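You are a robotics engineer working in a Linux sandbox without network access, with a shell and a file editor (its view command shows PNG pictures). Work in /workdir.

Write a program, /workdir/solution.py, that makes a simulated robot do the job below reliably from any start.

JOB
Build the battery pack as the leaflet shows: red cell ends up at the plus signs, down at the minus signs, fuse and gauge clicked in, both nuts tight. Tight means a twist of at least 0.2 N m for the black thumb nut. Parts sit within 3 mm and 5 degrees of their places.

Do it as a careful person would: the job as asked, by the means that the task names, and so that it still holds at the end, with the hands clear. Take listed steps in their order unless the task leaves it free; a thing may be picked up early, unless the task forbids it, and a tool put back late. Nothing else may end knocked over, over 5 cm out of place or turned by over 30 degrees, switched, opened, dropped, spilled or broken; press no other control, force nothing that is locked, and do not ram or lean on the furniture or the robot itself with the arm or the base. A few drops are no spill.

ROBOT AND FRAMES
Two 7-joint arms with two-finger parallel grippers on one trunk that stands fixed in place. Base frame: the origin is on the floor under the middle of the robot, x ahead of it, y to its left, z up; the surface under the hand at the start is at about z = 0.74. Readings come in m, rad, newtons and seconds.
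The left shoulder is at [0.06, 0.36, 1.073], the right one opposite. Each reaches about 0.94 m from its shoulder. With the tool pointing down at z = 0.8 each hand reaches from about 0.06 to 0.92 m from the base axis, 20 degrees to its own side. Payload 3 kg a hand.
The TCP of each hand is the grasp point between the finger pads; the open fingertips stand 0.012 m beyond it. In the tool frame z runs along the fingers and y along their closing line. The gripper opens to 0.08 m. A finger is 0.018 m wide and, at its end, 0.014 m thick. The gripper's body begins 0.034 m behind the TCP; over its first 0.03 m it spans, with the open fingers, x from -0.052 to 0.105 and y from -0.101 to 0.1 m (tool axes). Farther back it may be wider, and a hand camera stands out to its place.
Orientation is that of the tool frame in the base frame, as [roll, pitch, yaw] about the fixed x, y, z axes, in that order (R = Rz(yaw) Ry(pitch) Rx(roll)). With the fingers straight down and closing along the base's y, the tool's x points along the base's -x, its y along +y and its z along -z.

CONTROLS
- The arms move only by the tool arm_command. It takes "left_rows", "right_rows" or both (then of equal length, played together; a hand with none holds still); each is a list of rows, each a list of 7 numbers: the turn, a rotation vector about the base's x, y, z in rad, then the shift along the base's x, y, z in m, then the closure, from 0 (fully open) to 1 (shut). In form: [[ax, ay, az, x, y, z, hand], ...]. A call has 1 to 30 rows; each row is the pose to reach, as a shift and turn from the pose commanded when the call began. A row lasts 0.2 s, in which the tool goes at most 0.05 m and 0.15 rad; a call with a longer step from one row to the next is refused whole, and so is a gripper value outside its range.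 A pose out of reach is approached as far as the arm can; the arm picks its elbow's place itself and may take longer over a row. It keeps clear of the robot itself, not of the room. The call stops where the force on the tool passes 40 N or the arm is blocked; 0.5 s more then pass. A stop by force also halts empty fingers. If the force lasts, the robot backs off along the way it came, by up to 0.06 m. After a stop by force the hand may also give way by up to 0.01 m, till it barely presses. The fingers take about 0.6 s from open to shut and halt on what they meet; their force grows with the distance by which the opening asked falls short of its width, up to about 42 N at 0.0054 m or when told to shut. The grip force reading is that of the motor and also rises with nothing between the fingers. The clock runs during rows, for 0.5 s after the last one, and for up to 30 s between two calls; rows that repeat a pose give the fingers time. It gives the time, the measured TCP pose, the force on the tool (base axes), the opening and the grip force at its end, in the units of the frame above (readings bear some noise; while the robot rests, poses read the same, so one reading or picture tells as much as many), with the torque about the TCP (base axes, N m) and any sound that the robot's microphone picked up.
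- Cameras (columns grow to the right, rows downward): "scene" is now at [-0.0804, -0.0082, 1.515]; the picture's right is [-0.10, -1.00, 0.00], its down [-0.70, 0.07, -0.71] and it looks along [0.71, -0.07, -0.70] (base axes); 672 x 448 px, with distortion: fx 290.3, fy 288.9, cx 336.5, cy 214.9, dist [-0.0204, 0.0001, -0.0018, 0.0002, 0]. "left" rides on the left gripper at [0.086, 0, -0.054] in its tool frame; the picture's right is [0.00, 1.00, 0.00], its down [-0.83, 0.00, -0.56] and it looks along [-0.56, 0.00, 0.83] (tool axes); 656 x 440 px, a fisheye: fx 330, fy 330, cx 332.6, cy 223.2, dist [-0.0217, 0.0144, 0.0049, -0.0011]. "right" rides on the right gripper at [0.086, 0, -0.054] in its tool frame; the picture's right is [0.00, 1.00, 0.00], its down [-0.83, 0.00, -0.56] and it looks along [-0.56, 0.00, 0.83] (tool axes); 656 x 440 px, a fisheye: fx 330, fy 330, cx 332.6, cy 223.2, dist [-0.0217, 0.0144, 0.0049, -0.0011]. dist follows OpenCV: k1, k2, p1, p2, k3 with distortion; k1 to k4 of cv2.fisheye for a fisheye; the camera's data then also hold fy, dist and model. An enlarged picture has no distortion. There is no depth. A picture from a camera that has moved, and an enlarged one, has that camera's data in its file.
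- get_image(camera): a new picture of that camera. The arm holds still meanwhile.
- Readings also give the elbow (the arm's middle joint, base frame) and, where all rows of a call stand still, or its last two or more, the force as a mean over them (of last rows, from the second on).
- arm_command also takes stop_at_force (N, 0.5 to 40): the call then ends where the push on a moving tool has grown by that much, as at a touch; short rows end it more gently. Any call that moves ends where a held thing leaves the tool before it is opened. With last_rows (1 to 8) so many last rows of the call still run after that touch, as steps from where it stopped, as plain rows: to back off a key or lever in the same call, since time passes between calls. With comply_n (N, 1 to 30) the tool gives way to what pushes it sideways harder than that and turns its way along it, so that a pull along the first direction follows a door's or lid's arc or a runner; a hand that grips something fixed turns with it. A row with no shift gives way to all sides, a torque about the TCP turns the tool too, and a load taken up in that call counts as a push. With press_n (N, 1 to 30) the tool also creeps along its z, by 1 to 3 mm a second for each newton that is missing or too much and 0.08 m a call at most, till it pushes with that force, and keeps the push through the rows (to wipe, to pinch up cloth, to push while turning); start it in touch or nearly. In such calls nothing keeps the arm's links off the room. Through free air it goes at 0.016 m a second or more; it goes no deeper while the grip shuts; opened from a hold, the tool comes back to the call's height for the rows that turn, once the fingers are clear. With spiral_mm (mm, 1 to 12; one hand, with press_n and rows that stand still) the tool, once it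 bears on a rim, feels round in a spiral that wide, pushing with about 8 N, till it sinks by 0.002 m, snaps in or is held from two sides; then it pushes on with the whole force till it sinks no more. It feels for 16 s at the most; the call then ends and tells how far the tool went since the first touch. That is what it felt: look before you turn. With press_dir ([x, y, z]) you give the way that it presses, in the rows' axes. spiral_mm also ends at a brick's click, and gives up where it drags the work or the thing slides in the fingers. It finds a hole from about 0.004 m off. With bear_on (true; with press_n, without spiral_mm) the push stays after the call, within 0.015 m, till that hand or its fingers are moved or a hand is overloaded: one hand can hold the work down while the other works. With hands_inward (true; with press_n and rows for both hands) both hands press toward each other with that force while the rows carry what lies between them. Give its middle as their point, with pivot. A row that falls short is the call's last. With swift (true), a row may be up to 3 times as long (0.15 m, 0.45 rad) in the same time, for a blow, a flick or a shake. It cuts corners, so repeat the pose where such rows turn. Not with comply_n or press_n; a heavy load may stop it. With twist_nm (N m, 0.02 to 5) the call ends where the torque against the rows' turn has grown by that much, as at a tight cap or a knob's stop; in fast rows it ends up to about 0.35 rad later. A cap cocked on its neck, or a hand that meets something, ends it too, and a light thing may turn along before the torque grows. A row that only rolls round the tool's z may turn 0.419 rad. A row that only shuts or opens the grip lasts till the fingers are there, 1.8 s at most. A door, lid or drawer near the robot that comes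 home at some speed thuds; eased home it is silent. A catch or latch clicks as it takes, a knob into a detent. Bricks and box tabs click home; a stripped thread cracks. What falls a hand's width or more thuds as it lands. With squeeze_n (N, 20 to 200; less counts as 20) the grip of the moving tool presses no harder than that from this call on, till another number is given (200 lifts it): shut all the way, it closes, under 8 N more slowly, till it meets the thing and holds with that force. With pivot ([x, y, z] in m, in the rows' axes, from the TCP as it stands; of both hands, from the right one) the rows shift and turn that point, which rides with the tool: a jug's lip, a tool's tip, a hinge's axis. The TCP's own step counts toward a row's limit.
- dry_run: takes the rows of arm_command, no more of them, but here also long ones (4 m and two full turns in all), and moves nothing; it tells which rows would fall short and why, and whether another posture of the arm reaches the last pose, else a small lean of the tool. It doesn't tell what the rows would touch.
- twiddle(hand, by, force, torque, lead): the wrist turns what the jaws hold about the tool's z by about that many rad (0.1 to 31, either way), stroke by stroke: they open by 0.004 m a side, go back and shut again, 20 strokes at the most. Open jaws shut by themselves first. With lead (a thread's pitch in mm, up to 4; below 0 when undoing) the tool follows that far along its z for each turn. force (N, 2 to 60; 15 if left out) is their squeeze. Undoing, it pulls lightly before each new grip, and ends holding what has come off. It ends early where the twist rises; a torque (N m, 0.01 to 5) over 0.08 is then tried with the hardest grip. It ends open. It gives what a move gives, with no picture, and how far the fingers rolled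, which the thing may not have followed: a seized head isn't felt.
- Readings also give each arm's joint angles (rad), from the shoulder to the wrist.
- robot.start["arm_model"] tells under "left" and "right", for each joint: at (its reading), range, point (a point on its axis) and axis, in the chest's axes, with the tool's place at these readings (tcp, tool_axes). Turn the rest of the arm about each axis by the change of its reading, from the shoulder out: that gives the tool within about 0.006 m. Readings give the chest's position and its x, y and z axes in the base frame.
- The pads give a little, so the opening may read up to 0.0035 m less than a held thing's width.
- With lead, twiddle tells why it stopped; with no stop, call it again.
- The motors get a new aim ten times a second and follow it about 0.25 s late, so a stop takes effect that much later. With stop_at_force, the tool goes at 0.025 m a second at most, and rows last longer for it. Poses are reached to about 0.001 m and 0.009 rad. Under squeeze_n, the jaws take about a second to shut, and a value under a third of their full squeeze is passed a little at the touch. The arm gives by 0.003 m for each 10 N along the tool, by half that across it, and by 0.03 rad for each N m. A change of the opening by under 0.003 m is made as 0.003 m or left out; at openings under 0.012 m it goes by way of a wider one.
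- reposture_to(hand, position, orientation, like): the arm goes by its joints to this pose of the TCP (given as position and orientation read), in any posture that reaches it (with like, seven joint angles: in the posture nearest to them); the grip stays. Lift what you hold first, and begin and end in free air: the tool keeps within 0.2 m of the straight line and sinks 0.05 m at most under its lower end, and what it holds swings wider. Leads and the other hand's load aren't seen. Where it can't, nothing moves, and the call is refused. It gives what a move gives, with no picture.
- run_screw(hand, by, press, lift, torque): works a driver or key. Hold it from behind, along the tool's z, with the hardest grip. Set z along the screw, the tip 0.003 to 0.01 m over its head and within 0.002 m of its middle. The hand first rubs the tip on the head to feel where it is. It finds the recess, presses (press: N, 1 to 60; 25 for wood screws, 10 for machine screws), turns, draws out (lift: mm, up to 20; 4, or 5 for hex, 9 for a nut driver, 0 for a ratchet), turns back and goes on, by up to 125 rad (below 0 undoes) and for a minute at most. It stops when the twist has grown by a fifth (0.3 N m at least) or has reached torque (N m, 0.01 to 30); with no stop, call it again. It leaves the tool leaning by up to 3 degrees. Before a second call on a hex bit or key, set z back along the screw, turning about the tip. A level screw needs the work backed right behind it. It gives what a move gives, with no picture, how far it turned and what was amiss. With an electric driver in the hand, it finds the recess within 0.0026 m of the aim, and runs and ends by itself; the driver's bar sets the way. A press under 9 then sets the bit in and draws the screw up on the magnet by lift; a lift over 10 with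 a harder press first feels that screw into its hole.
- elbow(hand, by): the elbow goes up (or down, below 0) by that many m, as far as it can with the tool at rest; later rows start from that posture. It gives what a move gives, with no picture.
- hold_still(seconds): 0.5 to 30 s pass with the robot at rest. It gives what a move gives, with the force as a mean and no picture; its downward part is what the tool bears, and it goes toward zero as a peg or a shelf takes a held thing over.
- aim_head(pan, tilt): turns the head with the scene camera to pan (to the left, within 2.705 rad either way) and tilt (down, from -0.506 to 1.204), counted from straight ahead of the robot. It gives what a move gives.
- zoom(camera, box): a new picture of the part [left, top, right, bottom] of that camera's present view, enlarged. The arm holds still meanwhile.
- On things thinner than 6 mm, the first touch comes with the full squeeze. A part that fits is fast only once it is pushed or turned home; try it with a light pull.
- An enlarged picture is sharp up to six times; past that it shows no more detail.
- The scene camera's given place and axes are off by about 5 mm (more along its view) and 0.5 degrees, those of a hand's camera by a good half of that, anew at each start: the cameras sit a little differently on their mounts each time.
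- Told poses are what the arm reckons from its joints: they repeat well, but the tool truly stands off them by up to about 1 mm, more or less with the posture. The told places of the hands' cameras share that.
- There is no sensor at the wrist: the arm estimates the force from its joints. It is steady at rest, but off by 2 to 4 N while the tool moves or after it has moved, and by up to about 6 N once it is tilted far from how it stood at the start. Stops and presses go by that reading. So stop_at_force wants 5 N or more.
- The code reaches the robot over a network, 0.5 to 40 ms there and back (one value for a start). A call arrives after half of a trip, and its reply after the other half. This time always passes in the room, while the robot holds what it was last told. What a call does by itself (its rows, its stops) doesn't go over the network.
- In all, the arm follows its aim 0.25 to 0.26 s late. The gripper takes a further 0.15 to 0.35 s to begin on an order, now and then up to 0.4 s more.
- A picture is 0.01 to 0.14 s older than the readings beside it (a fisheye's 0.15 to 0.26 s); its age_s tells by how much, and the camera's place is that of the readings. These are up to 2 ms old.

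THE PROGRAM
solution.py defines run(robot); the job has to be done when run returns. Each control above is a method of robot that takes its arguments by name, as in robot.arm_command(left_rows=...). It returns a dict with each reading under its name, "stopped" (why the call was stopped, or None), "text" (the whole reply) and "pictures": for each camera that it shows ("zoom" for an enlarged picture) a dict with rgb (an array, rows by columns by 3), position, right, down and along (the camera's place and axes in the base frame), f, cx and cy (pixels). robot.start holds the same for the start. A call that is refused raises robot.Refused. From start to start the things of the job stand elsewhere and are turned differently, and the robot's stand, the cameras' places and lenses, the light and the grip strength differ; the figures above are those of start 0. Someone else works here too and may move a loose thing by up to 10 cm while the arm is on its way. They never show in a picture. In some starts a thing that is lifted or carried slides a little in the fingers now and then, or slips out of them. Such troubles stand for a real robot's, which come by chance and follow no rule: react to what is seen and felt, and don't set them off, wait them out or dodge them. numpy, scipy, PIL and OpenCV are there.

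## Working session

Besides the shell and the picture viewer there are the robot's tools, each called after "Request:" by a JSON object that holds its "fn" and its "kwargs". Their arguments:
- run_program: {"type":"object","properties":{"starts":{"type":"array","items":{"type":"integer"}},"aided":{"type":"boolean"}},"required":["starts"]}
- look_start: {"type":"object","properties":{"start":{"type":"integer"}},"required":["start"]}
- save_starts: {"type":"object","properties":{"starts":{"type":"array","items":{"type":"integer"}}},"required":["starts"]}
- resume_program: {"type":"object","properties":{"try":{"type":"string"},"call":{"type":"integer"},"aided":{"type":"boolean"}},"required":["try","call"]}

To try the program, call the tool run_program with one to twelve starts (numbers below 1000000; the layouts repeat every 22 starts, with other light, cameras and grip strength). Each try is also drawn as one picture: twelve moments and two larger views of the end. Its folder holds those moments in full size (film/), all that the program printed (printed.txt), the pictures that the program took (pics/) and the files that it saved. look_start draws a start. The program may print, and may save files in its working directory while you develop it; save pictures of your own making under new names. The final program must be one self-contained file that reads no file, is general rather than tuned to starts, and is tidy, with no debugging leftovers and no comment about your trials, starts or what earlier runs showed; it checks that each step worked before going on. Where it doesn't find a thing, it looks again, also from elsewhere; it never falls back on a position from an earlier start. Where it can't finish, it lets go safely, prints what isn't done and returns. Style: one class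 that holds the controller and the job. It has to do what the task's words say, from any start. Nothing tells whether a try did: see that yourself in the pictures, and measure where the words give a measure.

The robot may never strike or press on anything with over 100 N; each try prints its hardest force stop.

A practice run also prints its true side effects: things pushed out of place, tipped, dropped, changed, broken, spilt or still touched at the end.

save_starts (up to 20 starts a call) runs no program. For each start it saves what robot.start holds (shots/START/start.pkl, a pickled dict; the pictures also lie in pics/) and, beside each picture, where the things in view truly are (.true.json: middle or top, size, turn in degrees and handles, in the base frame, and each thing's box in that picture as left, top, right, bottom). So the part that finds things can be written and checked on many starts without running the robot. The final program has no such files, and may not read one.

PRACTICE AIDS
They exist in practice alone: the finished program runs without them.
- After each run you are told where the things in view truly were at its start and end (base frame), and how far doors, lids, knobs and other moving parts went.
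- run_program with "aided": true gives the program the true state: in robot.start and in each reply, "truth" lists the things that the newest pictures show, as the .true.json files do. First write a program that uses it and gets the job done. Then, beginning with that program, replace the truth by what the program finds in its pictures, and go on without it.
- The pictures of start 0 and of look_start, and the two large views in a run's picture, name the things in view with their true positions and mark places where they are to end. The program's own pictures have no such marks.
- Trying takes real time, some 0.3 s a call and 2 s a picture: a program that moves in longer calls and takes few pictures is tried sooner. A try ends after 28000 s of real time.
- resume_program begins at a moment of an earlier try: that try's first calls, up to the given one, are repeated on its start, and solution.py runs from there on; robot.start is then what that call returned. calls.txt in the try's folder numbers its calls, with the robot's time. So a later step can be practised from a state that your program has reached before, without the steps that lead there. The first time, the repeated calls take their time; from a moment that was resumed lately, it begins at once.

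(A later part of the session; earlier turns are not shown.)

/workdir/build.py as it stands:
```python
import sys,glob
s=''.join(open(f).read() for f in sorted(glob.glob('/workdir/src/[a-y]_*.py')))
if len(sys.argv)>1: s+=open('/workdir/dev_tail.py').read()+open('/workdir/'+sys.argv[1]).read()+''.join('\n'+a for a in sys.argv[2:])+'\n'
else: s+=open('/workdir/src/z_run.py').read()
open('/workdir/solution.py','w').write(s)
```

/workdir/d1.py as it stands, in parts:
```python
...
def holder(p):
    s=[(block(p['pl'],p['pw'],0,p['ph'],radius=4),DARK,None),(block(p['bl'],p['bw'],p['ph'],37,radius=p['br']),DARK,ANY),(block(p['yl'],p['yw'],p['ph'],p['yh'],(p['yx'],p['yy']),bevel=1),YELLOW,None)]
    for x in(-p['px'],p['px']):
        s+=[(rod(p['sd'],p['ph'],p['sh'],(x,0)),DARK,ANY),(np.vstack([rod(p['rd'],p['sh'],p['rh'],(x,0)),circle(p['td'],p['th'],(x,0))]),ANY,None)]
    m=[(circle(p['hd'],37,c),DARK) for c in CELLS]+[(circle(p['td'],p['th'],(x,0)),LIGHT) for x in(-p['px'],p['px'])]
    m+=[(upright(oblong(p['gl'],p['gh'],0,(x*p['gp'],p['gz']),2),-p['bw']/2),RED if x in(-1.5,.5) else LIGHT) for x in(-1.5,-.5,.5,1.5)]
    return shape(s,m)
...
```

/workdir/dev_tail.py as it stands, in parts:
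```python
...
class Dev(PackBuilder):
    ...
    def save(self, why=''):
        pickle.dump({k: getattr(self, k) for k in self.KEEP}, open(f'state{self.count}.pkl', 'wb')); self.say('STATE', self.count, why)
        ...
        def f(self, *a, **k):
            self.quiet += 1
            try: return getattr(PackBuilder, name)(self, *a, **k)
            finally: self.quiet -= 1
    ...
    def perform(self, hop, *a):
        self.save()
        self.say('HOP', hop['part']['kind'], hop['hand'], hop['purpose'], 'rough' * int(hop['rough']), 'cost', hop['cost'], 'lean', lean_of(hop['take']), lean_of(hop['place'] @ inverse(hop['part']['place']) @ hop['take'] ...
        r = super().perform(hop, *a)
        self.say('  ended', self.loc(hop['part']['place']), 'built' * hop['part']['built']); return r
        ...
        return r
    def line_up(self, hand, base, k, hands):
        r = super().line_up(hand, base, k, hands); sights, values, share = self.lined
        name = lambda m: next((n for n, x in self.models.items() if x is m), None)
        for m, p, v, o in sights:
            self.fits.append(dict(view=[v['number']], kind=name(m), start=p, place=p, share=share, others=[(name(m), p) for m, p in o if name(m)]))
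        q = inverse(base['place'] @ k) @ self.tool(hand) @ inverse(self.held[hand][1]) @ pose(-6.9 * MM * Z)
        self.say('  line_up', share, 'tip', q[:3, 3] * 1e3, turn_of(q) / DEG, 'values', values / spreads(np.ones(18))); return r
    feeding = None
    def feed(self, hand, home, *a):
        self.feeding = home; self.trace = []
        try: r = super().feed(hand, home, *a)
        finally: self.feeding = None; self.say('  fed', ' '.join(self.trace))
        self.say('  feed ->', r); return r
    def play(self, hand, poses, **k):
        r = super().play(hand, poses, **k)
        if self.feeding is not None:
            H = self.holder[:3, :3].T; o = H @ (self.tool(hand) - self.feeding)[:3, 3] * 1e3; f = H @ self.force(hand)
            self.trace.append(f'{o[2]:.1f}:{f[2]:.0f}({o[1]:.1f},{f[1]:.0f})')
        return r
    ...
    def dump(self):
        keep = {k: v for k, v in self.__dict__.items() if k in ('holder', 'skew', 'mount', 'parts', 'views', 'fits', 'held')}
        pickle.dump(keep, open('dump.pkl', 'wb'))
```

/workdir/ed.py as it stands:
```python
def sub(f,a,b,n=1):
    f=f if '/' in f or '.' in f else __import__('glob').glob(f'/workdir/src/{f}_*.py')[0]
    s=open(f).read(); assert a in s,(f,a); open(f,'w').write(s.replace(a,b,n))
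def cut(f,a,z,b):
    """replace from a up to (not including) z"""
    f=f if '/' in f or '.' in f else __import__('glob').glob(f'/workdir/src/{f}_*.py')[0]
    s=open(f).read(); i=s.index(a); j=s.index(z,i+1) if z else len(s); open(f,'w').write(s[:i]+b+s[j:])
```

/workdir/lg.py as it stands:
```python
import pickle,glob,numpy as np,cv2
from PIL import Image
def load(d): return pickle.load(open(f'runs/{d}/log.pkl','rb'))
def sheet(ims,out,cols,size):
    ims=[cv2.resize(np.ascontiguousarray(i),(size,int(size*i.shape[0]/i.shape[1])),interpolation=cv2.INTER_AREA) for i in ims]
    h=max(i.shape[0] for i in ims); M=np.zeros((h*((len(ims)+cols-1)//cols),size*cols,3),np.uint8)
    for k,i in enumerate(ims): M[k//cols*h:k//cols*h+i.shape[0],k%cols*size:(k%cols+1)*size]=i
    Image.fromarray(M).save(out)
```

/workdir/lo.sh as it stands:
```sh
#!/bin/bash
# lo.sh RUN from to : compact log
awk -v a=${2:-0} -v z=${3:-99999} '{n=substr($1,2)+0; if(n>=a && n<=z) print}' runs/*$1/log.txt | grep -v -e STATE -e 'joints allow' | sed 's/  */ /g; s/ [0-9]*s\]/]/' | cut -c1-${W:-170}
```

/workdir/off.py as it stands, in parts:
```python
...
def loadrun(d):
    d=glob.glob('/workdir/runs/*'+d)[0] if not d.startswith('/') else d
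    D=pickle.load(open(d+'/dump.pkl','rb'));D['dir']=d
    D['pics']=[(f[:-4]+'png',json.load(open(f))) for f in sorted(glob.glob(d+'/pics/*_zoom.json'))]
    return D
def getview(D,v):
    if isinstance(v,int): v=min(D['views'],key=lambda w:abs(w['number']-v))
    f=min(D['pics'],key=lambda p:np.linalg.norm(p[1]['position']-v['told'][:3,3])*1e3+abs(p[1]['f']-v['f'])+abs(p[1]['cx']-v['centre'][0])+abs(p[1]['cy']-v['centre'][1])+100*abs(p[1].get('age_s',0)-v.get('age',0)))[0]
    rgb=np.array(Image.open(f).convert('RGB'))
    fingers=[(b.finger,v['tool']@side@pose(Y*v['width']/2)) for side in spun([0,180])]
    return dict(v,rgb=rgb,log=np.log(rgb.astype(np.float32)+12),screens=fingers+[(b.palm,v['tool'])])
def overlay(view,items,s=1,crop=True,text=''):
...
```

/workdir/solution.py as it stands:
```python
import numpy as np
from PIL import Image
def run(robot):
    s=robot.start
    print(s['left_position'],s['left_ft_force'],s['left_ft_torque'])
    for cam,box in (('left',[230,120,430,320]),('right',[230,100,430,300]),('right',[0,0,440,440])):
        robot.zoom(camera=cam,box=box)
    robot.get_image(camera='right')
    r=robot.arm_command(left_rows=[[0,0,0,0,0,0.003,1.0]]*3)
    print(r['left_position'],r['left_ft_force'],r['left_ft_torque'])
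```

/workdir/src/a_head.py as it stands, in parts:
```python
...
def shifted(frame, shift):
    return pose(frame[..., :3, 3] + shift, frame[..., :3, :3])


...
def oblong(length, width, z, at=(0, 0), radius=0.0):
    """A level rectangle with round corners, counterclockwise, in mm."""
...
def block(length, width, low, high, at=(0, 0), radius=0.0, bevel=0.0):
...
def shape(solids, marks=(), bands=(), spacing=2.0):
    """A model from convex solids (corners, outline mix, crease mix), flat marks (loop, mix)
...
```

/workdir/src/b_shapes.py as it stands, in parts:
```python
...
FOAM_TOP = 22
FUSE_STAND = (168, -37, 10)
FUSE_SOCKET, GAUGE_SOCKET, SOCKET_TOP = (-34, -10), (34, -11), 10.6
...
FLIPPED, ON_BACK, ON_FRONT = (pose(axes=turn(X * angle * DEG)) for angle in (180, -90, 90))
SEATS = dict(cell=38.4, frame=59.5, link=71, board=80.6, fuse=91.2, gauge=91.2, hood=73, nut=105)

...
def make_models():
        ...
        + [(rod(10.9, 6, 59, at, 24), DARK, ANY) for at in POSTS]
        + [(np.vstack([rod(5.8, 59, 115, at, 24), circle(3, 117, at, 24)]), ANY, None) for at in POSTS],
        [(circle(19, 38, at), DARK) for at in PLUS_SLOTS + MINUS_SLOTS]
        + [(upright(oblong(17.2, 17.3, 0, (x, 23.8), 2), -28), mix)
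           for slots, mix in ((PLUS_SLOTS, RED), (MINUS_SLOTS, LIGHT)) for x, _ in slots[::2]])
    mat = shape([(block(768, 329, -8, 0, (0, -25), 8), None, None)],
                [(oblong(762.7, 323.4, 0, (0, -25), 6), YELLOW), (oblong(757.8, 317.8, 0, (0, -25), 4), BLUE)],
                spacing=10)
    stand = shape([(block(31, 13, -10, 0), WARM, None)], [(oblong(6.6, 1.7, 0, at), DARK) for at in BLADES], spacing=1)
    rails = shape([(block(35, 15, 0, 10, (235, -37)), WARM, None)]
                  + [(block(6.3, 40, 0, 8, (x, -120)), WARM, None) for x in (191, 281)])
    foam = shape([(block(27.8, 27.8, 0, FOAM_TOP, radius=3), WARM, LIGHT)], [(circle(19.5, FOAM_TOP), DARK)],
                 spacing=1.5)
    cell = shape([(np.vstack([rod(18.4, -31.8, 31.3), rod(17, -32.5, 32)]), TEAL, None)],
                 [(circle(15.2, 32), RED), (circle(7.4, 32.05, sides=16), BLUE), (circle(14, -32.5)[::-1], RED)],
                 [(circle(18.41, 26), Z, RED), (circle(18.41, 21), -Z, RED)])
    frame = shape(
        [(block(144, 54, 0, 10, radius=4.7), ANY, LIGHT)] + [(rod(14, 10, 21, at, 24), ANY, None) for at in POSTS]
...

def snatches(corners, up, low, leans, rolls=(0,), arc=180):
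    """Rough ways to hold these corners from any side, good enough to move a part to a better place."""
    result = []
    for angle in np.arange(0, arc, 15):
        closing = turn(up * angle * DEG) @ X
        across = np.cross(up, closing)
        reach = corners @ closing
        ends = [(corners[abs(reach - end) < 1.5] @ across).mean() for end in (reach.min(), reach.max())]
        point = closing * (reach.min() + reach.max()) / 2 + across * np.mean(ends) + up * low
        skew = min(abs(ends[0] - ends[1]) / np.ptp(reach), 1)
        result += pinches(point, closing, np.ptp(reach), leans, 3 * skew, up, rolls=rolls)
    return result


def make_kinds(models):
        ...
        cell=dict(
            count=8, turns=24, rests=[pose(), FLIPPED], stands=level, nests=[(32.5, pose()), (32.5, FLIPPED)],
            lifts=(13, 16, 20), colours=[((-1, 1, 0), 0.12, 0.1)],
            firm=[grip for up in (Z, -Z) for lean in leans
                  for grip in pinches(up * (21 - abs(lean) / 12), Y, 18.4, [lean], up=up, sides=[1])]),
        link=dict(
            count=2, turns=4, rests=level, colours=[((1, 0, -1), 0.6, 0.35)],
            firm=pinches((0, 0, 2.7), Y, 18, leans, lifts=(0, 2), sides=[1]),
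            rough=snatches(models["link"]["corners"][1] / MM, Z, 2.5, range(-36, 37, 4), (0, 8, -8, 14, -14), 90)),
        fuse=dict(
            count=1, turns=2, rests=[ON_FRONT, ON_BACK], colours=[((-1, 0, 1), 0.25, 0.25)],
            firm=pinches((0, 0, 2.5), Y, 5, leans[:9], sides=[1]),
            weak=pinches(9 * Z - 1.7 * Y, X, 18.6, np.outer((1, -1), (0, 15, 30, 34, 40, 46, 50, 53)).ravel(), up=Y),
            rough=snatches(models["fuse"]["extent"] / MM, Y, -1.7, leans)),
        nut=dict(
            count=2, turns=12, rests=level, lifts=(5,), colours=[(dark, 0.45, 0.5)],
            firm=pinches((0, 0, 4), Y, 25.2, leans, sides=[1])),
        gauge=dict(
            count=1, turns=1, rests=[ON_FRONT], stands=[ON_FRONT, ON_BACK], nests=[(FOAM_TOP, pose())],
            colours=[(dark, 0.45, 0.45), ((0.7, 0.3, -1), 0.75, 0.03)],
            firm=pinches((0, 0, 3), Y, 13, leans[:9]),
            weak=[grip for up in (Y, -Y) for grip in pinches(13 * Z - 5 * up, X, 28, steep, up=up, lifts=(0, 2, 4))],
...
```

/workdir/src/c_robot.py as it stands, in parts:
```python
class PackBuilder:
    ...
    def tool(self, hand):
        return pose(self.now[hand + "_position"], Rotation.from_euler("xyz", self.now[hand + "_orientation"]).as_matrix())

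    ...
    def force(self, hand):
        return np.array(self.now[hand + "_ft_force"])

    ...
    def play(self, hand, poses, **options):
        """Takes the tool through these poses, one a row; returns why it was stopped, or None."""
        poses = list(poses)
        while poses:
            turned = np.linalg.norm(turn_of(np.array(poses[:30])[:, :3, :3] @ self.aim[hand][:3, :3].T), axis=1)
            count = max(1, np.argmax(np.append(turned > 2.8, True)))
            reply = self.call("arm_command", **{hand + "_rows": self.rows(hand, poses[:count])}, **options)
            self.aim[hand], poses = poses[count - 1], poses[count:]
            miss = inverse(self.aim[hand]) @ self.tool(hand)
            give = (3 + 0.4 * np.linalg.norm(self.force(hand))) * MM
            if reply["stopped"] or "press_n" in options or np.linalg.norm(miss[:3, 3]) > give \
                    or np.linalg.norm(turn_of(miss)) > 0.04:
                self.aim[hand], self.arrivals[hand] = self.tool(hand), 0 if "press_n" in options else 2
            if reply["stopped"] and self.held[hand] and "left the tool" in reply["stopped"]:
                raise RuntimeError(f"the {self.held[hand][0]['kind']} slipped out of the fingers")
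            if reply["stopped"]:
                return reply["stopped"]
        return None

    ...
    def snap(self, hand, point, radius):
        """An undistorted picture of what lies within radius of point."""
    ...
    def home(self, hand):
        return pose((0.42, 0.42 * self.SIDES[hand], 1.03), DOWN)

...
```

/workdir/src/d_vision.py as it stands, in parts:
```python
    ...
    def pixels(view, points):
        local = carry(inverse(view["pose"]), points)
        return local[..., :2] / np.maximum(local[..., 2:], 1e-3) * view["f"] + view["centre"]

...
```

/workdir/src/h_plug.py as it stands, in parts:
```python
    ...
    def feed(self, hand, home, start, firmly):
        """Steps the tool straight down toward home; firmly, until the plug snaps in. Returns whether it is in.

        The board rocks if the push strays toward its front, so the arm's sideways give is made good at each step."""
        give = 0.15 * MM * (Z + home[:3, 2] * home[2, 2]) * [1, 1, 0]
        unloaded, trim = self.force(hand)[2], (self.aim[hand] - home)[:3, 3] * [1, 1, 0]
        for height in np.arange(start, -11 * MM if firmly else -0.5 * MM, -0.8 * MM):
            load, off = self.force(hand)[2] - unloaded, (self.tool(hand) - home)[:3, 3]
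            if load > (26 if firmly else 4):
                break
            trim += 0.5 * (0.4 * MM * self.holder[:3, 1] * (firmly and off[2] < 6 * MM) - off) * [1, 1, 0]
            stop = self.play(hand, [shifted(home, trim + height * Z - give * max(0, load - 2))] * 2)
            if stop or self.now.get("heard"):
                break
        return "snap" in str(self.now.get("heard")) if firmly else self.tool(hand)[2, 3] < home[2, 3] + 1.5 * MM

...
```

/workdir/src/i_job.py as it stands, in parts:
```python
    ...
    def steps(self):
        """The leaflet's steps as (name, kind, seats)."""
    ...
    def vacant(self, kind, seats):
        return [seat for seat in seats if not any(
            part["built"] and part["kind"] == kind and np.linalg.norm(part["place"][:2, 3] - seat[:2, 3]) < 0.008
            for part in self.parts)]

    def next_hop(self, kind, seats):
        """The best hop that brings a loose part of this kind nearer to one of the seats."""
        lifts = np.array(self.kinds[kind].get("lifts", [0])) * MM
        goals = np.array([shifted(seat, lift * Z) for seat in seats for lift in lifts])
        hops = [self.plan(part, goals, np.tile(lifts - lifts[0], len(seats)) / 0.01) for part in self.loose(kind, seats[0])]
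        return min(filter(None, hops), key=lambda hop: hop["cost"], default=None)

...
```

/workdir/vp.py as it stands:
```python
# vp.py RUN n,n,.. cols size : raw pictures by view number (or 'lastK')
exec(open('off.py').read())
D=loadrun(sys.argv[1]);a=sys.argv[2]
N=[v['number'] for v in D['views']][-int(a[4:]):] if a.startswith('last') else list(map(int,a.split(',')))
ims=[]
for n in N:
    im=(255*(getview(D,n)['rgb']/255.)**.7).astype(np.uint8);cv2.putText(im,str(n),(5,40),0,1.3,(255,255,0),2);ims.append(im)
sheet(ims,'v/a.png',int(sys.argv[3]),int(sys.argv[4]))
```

View /workdir/v/a.png

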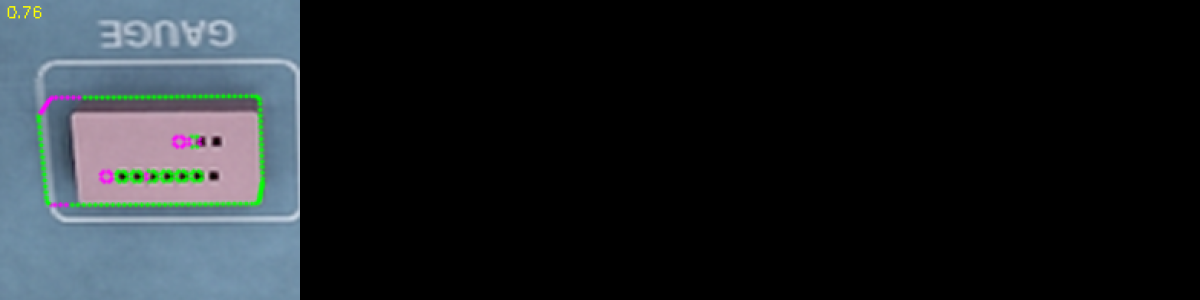

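```bash
cd /workdir && export OMP_NUM_THREADS=1 && python - <<'EOF'
from ed import *
sub('b','FUSE_STAND = (168, -37, 10)','FUSE_STAND = (165, -36.3, 9.4)')
sub('b','''    stand = shape([(block(31, 13, -10, 0), WARM, None)], [(oblong(6.6, 1.7, 0, at), DARK) for at in BLADES], spacing=1)
    rails = shape([(block(35, 15, 0, 10, (235, -37)), WARM, None)]''','''    stand = shape([(block(27, 14, -9, 0, radius=0.8), WARM, None)], [(oblong(6.1, 1.7, 0, at), DARK) for at in BLADES],
                  spacing=1)
    rails = shape([(block(30, 16, 0, 9.4, (232, -36)), WARM, None)]''')
sub('b','hood=73, nut=105','hood=78.5, nut=110.5')
sub('b','def snatches(corners, up, low, leans, rolls=(0,), arc=180):','def snatches(corners, up, low, leans, rolls=(0,), angles=range(0, 180, 15)):')
sub('b','for angle in np.arange(0, arc, 15):','for angle in angles:')
sub('b','(0, 8, -8, 14, -14), 90)),','(0, 8, -8, 14, -14),\n                           range(0, 90, 15))),')
sub('b','rough=snatches(models["fuse"]["extent"] / MM, Y, -1.7, leans)),','rough=snatches(np.vstack(models["fuse"]["corners"][:2]) / MM, Y, -1.7, leans[5:], angles=range(-45, 46, 15))),')
EOF
python q1.py 8 1 2 4 5 6 7 9 10
cat > t9.py <<'EOF'
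def run(robot):
    b=Dev(robot,'/workdir/runs/021_start8/state280.pkl')
    try:
        for name,kind,seats in b.steps()[5:8]:
            for _ in range(4):
                if b.vacant(kind,seats): b.perform(b.next_hop(kind,seats),seats)
            if b.vacant(kind,seats): break
    except Exception: traceback.print_exc()
    b.save('end');b.dump()
EOF
python build.py t9.py
```

```text
8 12 s frL7/7(0.0) liL0/0(0.0) liL0/0(0.0) boR4/0(0.3) fuR22/22~>s(11.5) fuL46/38>n(6.6) fuR0/0(0.0) gaR30/30>s(9.5) gaR45/45>n(4.7) gaR7/7(0.3) hoR0/0(0.0) nuR0/0(0.0) nuR22/22(1.1)
1 25 s frL14/14(0.1) liR0/0(0.1) link:NONE boR14/14(0.4) fuR22/22~>s(10.2) fuL34/53>n(5.6) fuR14/14(0.2) gaR22/22~>s(7.9) gaL45/45>n(4.4) gaL14/14(0.1) hoR14/14(0.1) nuR0/0(0.0) nuR14/14(0.1)
2 10 s frL23/22(3.9) liL0/0(0.0) liL0/0(0.0) boR0/0(0.0) fuR22/22~>s(10.7) fuR50/37>n(6.4) fuR0/0(0.0) gaR45/45>n(6.4) gaR7/7(0.3) hoR1/0(0.0) nuR0/0(0.0) nuR7/7(0.0)
4 17 s ceR7/7(0.5) frL22/22>s(6.8) frR14/14(0.6) liR14/14(0.9) link:NONE boR19/22(0.5) fuR0/0>s(10.3) fuR46/38>n(7.3) fuR14/14(0.5) gaR45/45>n(5.1) gaR7/7(0.0) hoR30/30>s(5.1) hoR14/14(1.6) nuR7/7(0.0) nuR14/14(0.1)
5 19 s frL14/14>s(3.4) frR7/7(0.0) liR0/0(0.0) link:NONE boR6/0(0.1) fuR22/22~>s(10.7) fuR50/34>n(6.7) fuR0/0(0.0) gaR0/0>s(8.2) gaR45/45>n(4.6) gaR7/7(0.3) hoR0/0(0.0) nuR0/0(0.0) nuR22/22(0.2)
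6 10 s frL22/22(4.5) liR0/0(0.0) liR14/14(0.4) boR10/0(0.2) fuR15/15>s(10.2) fuR50/34>n(7.0) fuR0/0(0.0) gaR15/15>s(7.8) gaR45/45>n(4.6) gaR7/7(0.3) hoR0/0(0.0) nuR0/0(0.0) nuR7/7(0.0)
7 9 s frL7/7(0.0) liR7/7(0.1) liR0/0(0.5) boR0/0(2.0) fuse:NONE gaR45/45>n(4.8) gaR7/7(0.3) hoR0/0(0.0) nuR0/0(0.0) nuR0/0(0.0)
9 17 s frL7/7(0.1) liL0/0(0.0) liL14/14(0.6) boR0/0(0.0) fuR22/22~>s(10.9) fuR50/37>n(6.4) fuR0/0(0.0) gaR22/22~>s(8.0) gaL45/45>n(4.5) gaL0/0(0.0) hoR7/7(0.3) nuR0/0(0.0) nuR7/7(0.0)
10 10 s frL7/7(0.0) liL0/0(0.0) liR30/30(1.8) boL14/14(0.1) fuR15/15>s(11.8) fuR46/38>n(7.8) fuR30/30(1.2) gaR15/15>s(8.9) gaL45/45>n(4.6) gaL0/0(0.0) hoR14/14>s(3.5) hoL7/7(0.0) nuR7/7(0.0) nuR22/22(0.2)
```

Request:
{"fn": "resume_program", "kwargs": {"try": "021_start8", "call": 280}}

```text
start 8: the program ran to its end; ended at 676 s after 132 calls; force stops 1, the hardest at 41 N; side effects: none; picture: runs/023_start8/film.png
truly, at the start (base frame, m): pack cell middle [0.488, 0.271, 0.78], turned 107.0 degrees; pack cell middle [0.55, 0.231, 0.78], turned -90.0 degrees; pack cell middle [0.55, 0.177, 0.78], turned -90.0 degrees; pack cell middle [0.566, 0.097, 0.78], turned 4.0 degrees; pack cell middle [0.612, 0.285, 0.78], turned -90.0 degrees; pack cell middle [0.612, 0.231, 0.78], turned -90.0 degrees; pack cell middle [0.637, 0.164, 0.78], turned 173.0 degrees; pack cell middle [0.612, 0.123, 0.78], turned -90.0 degrees; cell frame middle [0.708, 0.204, 0.758], turned -90.0 degrees; link plate middle [0.585, 0.033, 0.753], turned -42.0 degrees; link plate middle [0.756, 0.071, 0.753], turned -91.0 degrees; protection board middle [0.532, -0.405, 0.758], turned 68.0 degrees; pack hood middle [0.728, -0.285, 0.764], turned -90.0 degrees; pack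 fuse middle [0.65, -0.25, 0.751], turned 49.0 degrees; gauge module middle [0.702, -0.393, 0.754], turned 70.0 degrees; black thumb nut middle [0.627, -0.329, 0.756], turned 28.0 degrees
truly, at the end (base frame, m): pack cell middle [0.664, -0.038, 0.786], turned -105.0 degrees; cell frame middle [0.676, -0.05, 0.818], turned 90.0 degrees; protection board middle [0.676, -0.05, 0.836], turned -90.0 degrees; pack hood middle [0.676, -0.049, 0.842], turned -90.0 degrees; gauge module middle [0.665, -0.084, 0.842], turned -90.0 degrees; black thumb nut middle [0.627, -0.329, 0.756], turned 28.0 degrees; black thumb nut middle [0.727, -0.444, 0.749], turned -111.0 degrees; cell cradle middle [0.676, -0.05, 0.806], turned -90.0 degrees; pack kit board middle [0.65, -0.05, 0.755], turned -90.0 degrees; battery pack leaflet middle [0.958, -0.09, 0.873], turned -89.0 degrees
```

```bash
cd /workdir && export OMP_NUM_THREADS=1 && W=260 ./lo.sh 023_start8 276 420 | cut -c1-260 | sed 's/values.*//'
```

```text
[280] HOP fuse right stage rough cost 10.76 lean 23 22 from [197.6 -26.1 3.4] tilt 89.5 yaw 138.7 real 2
[283] fit fuse v 283 0.82 moved [-0.1 -0.4 -0. ] [-0. -0. -0.8]
[285] lower short -0.36 xy [ 0.5 -0.3] F [ 0.4 -0.3 1. ]
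[286] lower short 1.54 xy [0.5 0. ] F [-0.2 0. 4.8]
[288] jaws 0.00 -> 20.60
[290] grip fuse v 290 best 0.70 n 15 moved [-0.3 -0.3 1.6] [ 5.4 0.8 -0.4]
[292] lower STOP short 6.41 xy [0.3 0.2] F [ 0.9 -1.2 1.1]
[293] jaws 29.28 -> 29.30
[295] fit fuse v 295 0.78 moved [ 1.8 -0.7 0.4] [-0.2 -0.7 -0.9]
[295] confirm True
[295] ended [ 70.7 -88.2 3. ] tilt 89.8 yaw 59.1 
[295] HOP fuse left nest cost 6.57 lean 50 37 from [ 70.7 -88.2 3. ] tilt 89.8 yaw 59.1 real 23
[298] fit fuse v 298 0.97 moved [-0.2 0.2 0. ] [0. 0. 0.9]
[300] lower short -0.62 xy [ 0.3 -0.1] F [ 1.4 -2.2 1.2]
[301] lower STOP short 2.78 xy [ 0.9 -0.2] F [ 0.8 -1.9 0.4]
[303] jaws 0.00 -> 18.30
[305] grip fuse v 305 best 0.79 n 1 moved [ 0.2 -0.2 -0.3] [0.5 5.7 0.3]
[306] line_up 0.82 tip [-0.3 2.7 6.8] [ 7.8 -0.1 -0.8] 
[311] line_up 0.76 tip [-0.3 1.2 3.1] [-6.9 -0.7 -2.6] 
[314] line_up 0.87 tip [ 0.2 0.5 -0.1] [-0.2 0.1 -0. ] 
[324] fed 6.8:3(-0.2,0) 5.8:1(-0.2,0) 4.5:-0(-0.2,-0) 3.4:1(0.1,0) 3.6:1(0.2,-0) 2.5:2(0.0,0) 1.5:1(0.0,1) 0.4:1(0.0,-1) 0.4:2(-0.1,-1)
[324] feed -> True
[325] jaws 26.60 -> 26.10
[328] fit fuse v 328 0.95 moved [ 0.6 0. -0.7] [-0.2 -0.8 0.3]
[328] confirm True
[328] ended [165. -35.7 8.7] tilt 0.8 yaw 0.3 
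[328] HOP fuse right goal cost 0.00 lean 1 0 from [165. -35.7 8.7] tilt 0.8 yaw 0.3 real 70
[331] fit fuse v 331 0.77 moved [-0.1 1.2 0. ] [ 0. 0. -0.3]
[333] lower short -0.23 xy [-0. -0.2] F [ 1.5 -0.9 0. ]
[334] lower short 0.27 xy [ 0.3 -0.1] F [ 2.4 -0.2 0.5]
[335] jaws 0.00 -> 4.30
[337] grip fuse v 337 best 0.71 n 15 moved [-1.9 -0.4 1.2] [0.6 4.1 0.5]
[338] line_up 0.83 tip [-0.8 -1.1 6.9] [ 0.5 -4.4 -1.1] 
[343] line_up 0.68 tip [-0.5 0.1 5.1] [-0.4 1.2 0.2] 
[346] line_up 0.69 tip [0.5 0.2 3.6] [-0.4 1. -0.4] 
[367] fed 9.5:0(0.0,1) 8.1:0(0.1,2) 8.2:0(0.1,2) 7.0:0(-0.1,2) 5.8:1(0.1,2) 5.9:0(0.1,2) 4.7:2(0.1,2) 4.7:3(0.0,1) 4.7:5(0.0,1) 5.0:7(1.2,-0) 4.5:7(0.3,1) 4.6:8(0.8,-0) 4.3:10(0.0,-1) 4.4:10(0.3,-1) 4.5:11(0.8,-1) 4.4:13(0.4,-1) 4.5:14(0.9,-3) 4.5:16(0.9,-2) 4
[367] feed -> False
[370] line_up 0.28 tip [-0.2 -1.6 -3.2] [-0. -0.1 -0.3] 
[373] line_up 0.68 tip [1.6 1.4 2.2] [ 0.1 2.5 -0.4] 
[395] reply: the force on the tool passed its limit at 41 N (the readings are from after the stop) {'heard': 'snap'}
[395] fed 8.9:0(-0.3,1) 8.0:0(-0.3,0) 6.9:1(-0.3,0) 7.0:1(-0.3,0) 6.4:3(0.3,1) 6.4:3(0.2,1) 5.9:5(-0.2,-0) 5.9:7(-0.2,-0) 6.1:7(0.5,-0) 5.9:9(0.1,-0) 6.0:11(0.4,-1) 6.0:12(0.6,-2) 5.8:12(-0.2,-1) 5.8:13(-0.0,-2) 5.8:15(0.2,-2) 5.8:17(0.3,-2) 4.0:16(-0.6,-4) 4.
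[395] feed -> True
[396] jaws 13.00 -> 13.30
[399] fit fuse v 399 0.86 moved [1.8 0.4 0.4] [-1.2 -0.5 -0.1]
[399] confirm True
[399] ended [-34.4 -8.2 91.6] tilt 1.3 yaw -0.1 built
[399] HOP hood right goal cost 0.00 lean 0 0 from [234.7 53.3 0.5] tilt 0.0 yaw -0.0 real 184
[401] fit hood v 401 0.94 moved [ 0.4 -0.2 0. ] [0.1 0.2 0. ]
[403] lower short 1.39 xy [0.3 0.1] F [1.7 0. 0.8]
[404] lower short 1.19 xy [0.2 0.2] F [1.4 0.2 0.6]
[405] jaws 0.00 -> 57.40
[407] grip hood v 407 best 0.88 n 1 moved [ 0.3 -0.5 -0.1] [ 0. -0. 0.2]
[407] fit holder v 407 0.85 moved [ 1.8 0.3 -0.2] [ 0. -0.1 0.2]
[409] lower short 0.03 xy [-0. -0.4] F [0.7 0.4 0.6]
[410] jaws 66.00 -> 65.50
[412] fit hood v 412 0.93 moved [ 1.5 0.7 -0.1] [0.1 0.3 0.4]
[412] confirm True
[412] ended [-0.7 1.5 78.4] tilt 0.3 yaw 0.4 built
```

```bash
cd /workdir && export OMP_NUM_THREADS=1 && W=600 ./lo.sh 023_start8 337 399 | grep -e fed -e line_up; python vp.py 023_start8 337,342,345,346,369,370,372,373 4 450
```

```text
[338] line_up 0.83 tip [-0.8 -1.1 6.9] [ 0.5 -4.4 -1.1] values [ 1.8 0.7 1. 0.7 0.2 -0. 0. 0.1 0. 0.4 0.4 -0.6 0. 0. 0. 0. 0. 0. ]
[343] line_up 0.68 tip [-0.5 0.1 5.1] [-0.4 1.2 0.2] values [ 0.3 -0.1 -0.1 -0.2 -0.2 0. 0.2 0.1 -0.2 1.1 0.1 0.5 -1.2 -1. -0.5 -0.3 -0. 0.1]
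[346] line_up 0.69 tip [0.5 0.2 3.6] [-0.4 1. -0.4] values [-0.2 -0.2 0.2 -0. -0. 0. -0.2 -0.5 0.9 1. 0.2 -0.2 -0.5 0. -0.9 -0.2 -0. 0.1]
[367] fed 9.5:0(0.0,1) 8.1:0(0.1,2) 8.2:0(0.1,2) 7.0:0(-0.1,2) 5.8:1(0.1,2) 5.9:0(0.1,2) 4.7:2(0.1,2) 4.7:3(0.0,1) 4.7:5(0.0,1) 5.0:7(1.2,-0) 4.5:7(0.3,1) 4.6:8(0.8,-0) 4.3:10(0.0,-1) 4.4:10(0.3,-1) 4.5:11(0.8,-1) 4.4:13(0.4,-1) 4.5:14(0.9,-3) 4.5:16(0.9,-2) 4.5:15(0.8,-1) 4.0:33(0.2,-2)
[370] line_up 0.28 tip [-0.2 -1.6 -3.2] [-0. -0.1 -0.3] values [ 1. -0.2 0. 0.5 -0.3 -0.2 -0.2 -0.2 0.4 -0.4 0.6 0.4 -1.1 -1.1 0. 0.1 0. -0.1]
[373] line_up 0.68 tip [1.6 1.4 2.2] [ 0.1 2.5 -0.4] values [-1.1 -0.1 -1.1 -0.2 0.1 0.2 -0. -0.1 1. 2.5 -0.2 -0.3 -0.1 -1. 0.1 0. -0.1 0. ]
[395] fed 8.9:0(-0.3,1) 8.0:0(-0.3,0) 6.9:1(-0.3,0) 7.0:1(-0.3,0) 6.4:3(0.3,1) 6.4:3(0.2,1) 5.9:5(-0.2,-0) 5.9:7(-0.2,-0) 6.1:7(0.5,-0) 5.9:9(0.1,-0) 6.0:11(0.4,-1) 6.0:12(0.6,-2) 5.8:12(-0.2,-1) 5.8:13(-0.0,-2) 5.8:15(0.2,-2) 5.8:17(0.3,-2) 4.0:16(-0.6,-4) 4.0:17(-0.4,-6) 4.0:19(-0.3,-7) 4.0:19(-0.4,-6) 1.3:0(1.5,0)
```

View /workdir/v/a.png

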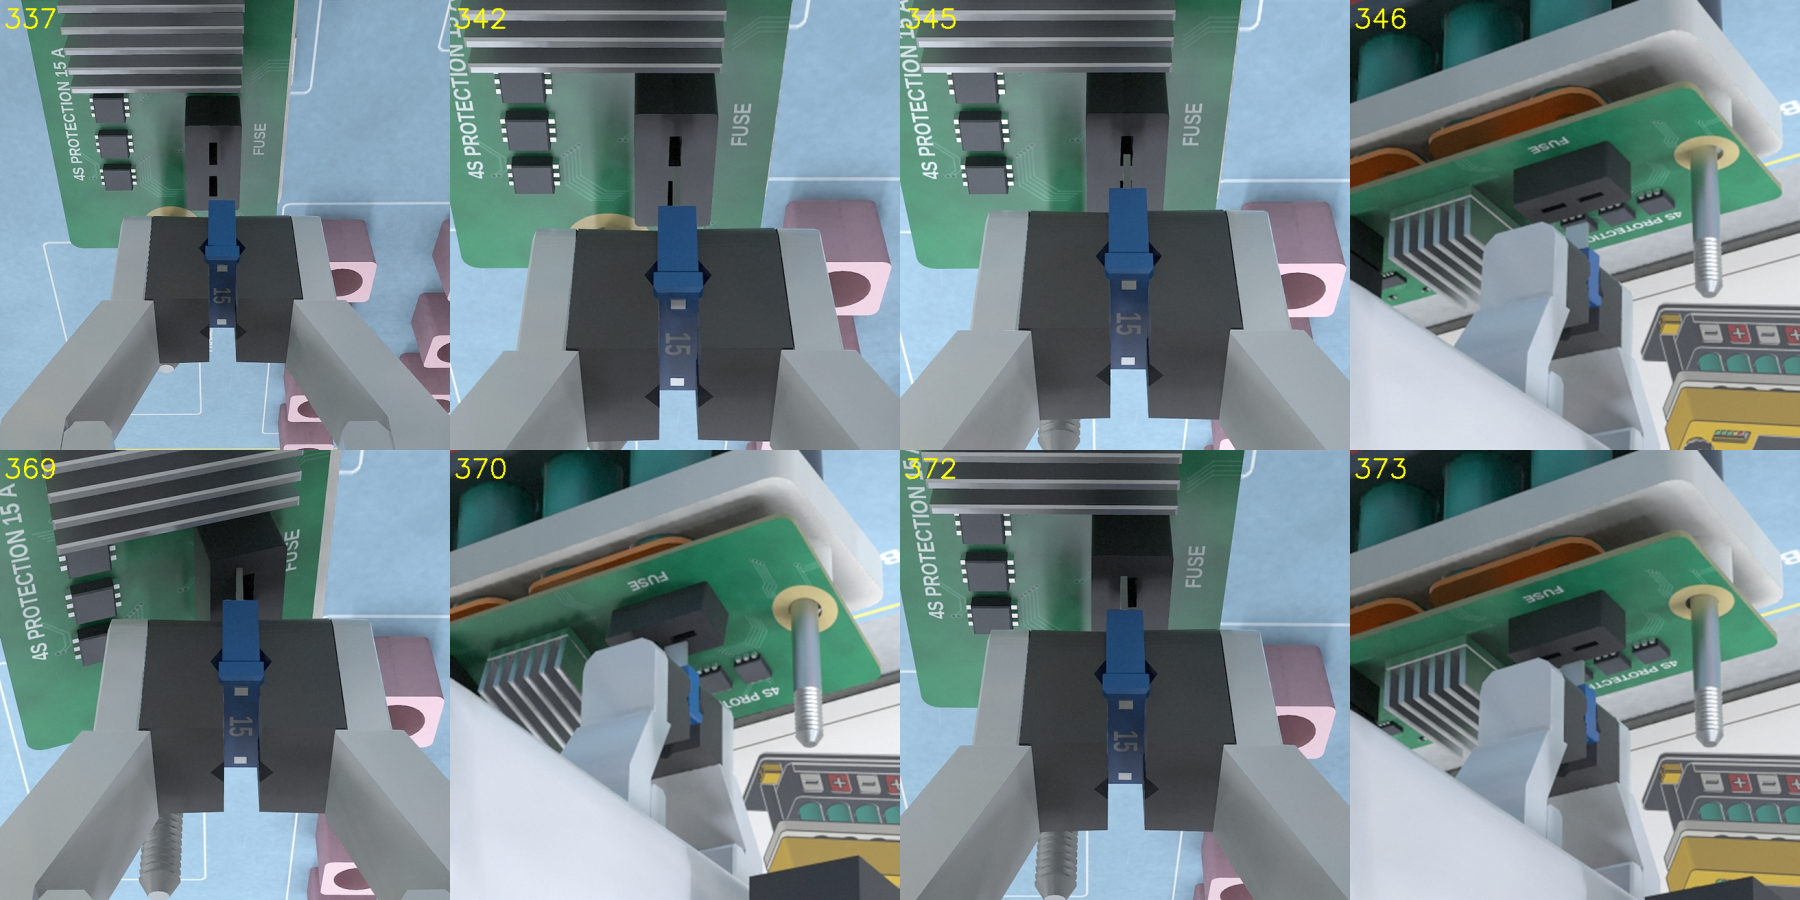

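```bash
cd /workdir && export OMP_NUM_THREADS=1 && python - <<'EOF'
from ed import *
sub('c','give = (3 + 0.4 * np.linalg.norm(self.force(hand))) * MM','give = (3 + np.linalg.norm(self.force(hand))) * MM')
cut('h','        for height in np.arange(start','        return "snap"','''        height, load, off = start, 0.0, self.tool(hand)[:3, 3] - home[:3, 3]
        while load < (32 if firmly else 4) and height > (-22 if firmly else -0.5) * MM:
            trim += 0.5 * (0.4 * MM * self.holder[:3, 1] * (firmly and load > 3) - off) * [1, 1, 0]
            if self.play(hand, [shifted(home, trim + height * Z - give * max(0, load - 2))] * 2) or self.now.get("heard"):
                break
            load, off = self.force(hand)[2] - unloaded, self.tool(hand)[:3, 3] - home[:3, 3]
            height -= (0.8 if load < 5 else 1.3) * MM
''')
sub('dev_tail.py',"self.trace.append(f'{o[2]:.1f}:{f[2]:.0f}({o[1]:.1f},{f[1]:.0f})')","self.trace.append(f'{o[2]:.1f}:{f[2]:.0f}({o[0]:.1f},{o[1]:.1f}|{f[0]:.0f},{f[1]:.0f})')\n            if self.film and f[2] > self.film:\n                keep = self.now; self.film = f[2] + 4; [self.snap(h, self.feeding[:3, 3] - 0.012 * Z, 0.028) for h in self.SIDES]; self.now = keep; self.trace.append(f'<{self.count}>')")
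sub('dev_tail.py',"    feeding = None\n","    feeding = film = None\n")
EOF
cat > t9.py <<'EOF'
def run(robot):
    b=Dev(robot,'/workdir/runs/023_start8/state328.pkl');b.film=4
    try:
        name,kind,seats=b.steps()[5]
        b.perform(b.next_hop(kind,seats),seats)
    except Exception: traceback.print_exc()
    b.save('end');b.dump()
EOF
python build.py t9.py
```

```text
(no output)
```

Request:
{"fn": "resume_program", "kwargs": {"try": "023_start8", "call": 328}}

```text
start 8: the program ran to its end; ended at 627 s after 44 calls; force stops 0; side effects: none; picture: runs/024_start8/film.png
truly, at the start (base frame, m): pack cell middle [0.488, 0.271, 0.78], turned 107.0 degrees; pack cell middle [0.55, 0.231, 0.78], turned -90.0 degrees; pack cell middle [0.55, 0.177, 0.78], turned -90.0 degrees; pack cell middle [0.566, 0.097, 0.78], turned 4.0 degrees; pack cell middle [0.612, 0.285, 0.78], turned -90.0 degrees; pack cell middle [0.612, 0.231, 0.78], turned -90.0 degrees; pack cell middle [0.637, 0.164, 0.78], turned 173.0 degrees; pack cell middle [0.612, 0.123, 0.78], turned -90.0 degrees; cell frame middle [0.708, 0.204, 0.758], turned -90.0 degrees; link plate middle [0.585, 0.033, 0.753], turned -42.0 degrees; link plate middle [0.756, 0.071, 0.753], turned -91.0 degrees; protection board middle [0.532, -0.405, 0.758], turned 68.0 degrees; pack hood middle [0.728, -0.285, 0.764], turned -90.0 degrees; pack fuse middle [0.65, -0.25, 0.751], turned 49.0 degrees; gauge module middle [0.702, -0.393, 0.754], turned 70.0 degrees; black thumb nut middle [0.627, -0.329, 0.756], turned 28.0 degrees
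truly, at the end (base frame, m): cell frame middle [0.676, -0.05, 0.818], turned 90.0 degrees; link plate middle [0.676, -0.026, 0.824], turned 90.0 degrees; link plate middle [0.675, -0.074, 0.824], turned -90.0 degrees; protection board middle [0.676, -0.05, 0.836], turned -90.0 degrees; pack hood middle [0.728, -0.285, 0.764], turned -90.0 degrees; pack fuse middle [0.666, -0.015, 0.842], turned 90.0 degrees; gauge module middle [0.665, -0.083, 0.842], turned -90.0 degrees; black thumb nut middle [0.627, -0.329, 0.756], turned 28.0 degrees; black thumb nut middle [0.727, -0.444, 0.749], turned -111.0 degrees; cell cradle middle [0.676, -0.05, 0.806], turned -90.0 degrees; pack kit board middle [0.65, -0.05, 0.755], turned -90.0 degrees; battery pack leaflet middle [0.958, -0.09, 0.873], turned -89.0 degrees
```

```bash
cd /workdir && export OMP_NUM_THREADS=1 && W=900 ./lo.sh 024_start8 337 499 | grep -e fed -e line_up -e reply
```

```text
[338] line_up 0.83 tip [ 0.3 -1.4 9.8] [-0.3 0.4 -0.6] values [ 1.7 0.4 1.2 0.7 0.2 -0. 0.1 -0.2 0.1 -0.3 -0.2 -0.7 0. 0. 0. 0. 0. 0. ]
[343] line_up 0.79 tip [ 0.6 -0.1 4.9] [-0.6 -0.4 -0.4] values [ 0. -0.3 0. -0.3 -0.2 0.1 0.1 -1.1 0.2 -0.6 0. -0.2 -0.3 -1.7 -0.5 -0.3 -0.1 0. ]
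[346] line_up 0.82 tip [-0.5 0.1 2.9] [ 0.1 -0. -0.1] values [-0. 0.2 -0.1 0.1 0. -0.1 -0.2 0.6 -0.2 0.1 -0.1 0.2 -0.2 -0.1 -1. -0.3 -0.1 0.2]
[368] reply: None {'heard': 'snap'}
[368] fed 9.8:-1(0.5,-0.2|-0,1) 8.8:-0(-0.6,-0.2|1,1) 8.0:1(0.7,-0.2|0,2) 7.4:1(-0.1,-0.1|1,1) 7.2:2(-0.2,-0.1|0,1) 6.2:3(-0.3,-0.4|-1,1) 5.8:5(-0.1,-0.1|-0,-1) <356> 5.8:5(-0.1,-0.2|-1,-1) 5.5:8(-0.2,0.0|-1,-2) 5.1:10(-0.2,0.0|-0,-2) <361> 4.3:12(-0.1,0.2|-0,-5) 3.6:12(-0.2,0.1|-0,-6) 3.1:15(-0.2,0.1|0,-7) <366> 3.0:16(-0.1,0.1|1,-7) -0.4:13(-0.0,0.2|0,-6)
```

```bash
cd /workdir && export OMP_NUM_THREADS=1 && cat > vl.py <<'EOF'
# vl.py RUN:n,n RUN:n,n kind size : overlays cropped round one kind
exec(open('off.py').read())
ims=[]
for a in sys.argv[3:]:
    r,N=a.split(':');D=loadrun(r)
    for n in map(int,N.split(',')):
        v=getview(D,n);F=[f for f in D['fits'] if f['view']==[v['number']] and f['kind']][-2:]
        im=overlay(v,[(f['kind'],f['place'],[(b.models[m],p) for m,p in f['others']]) for f in F],3,crop=False)
        c=b.pixels(v,[f for f in F if f['kind']==sys.argv[1]][0]['place'][:3,3])*3
        ims.append(cv2.getRectSubPix(im,(1000,1000),tuple(map(float,c))))
sheet(ims,'v/a.png',4,int(sys.argv[2]))
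EOF
python vl.py fuse 480 023_start8:342,343,345,346 024_start8:342,343,345,346
```

```text
(no output)
```

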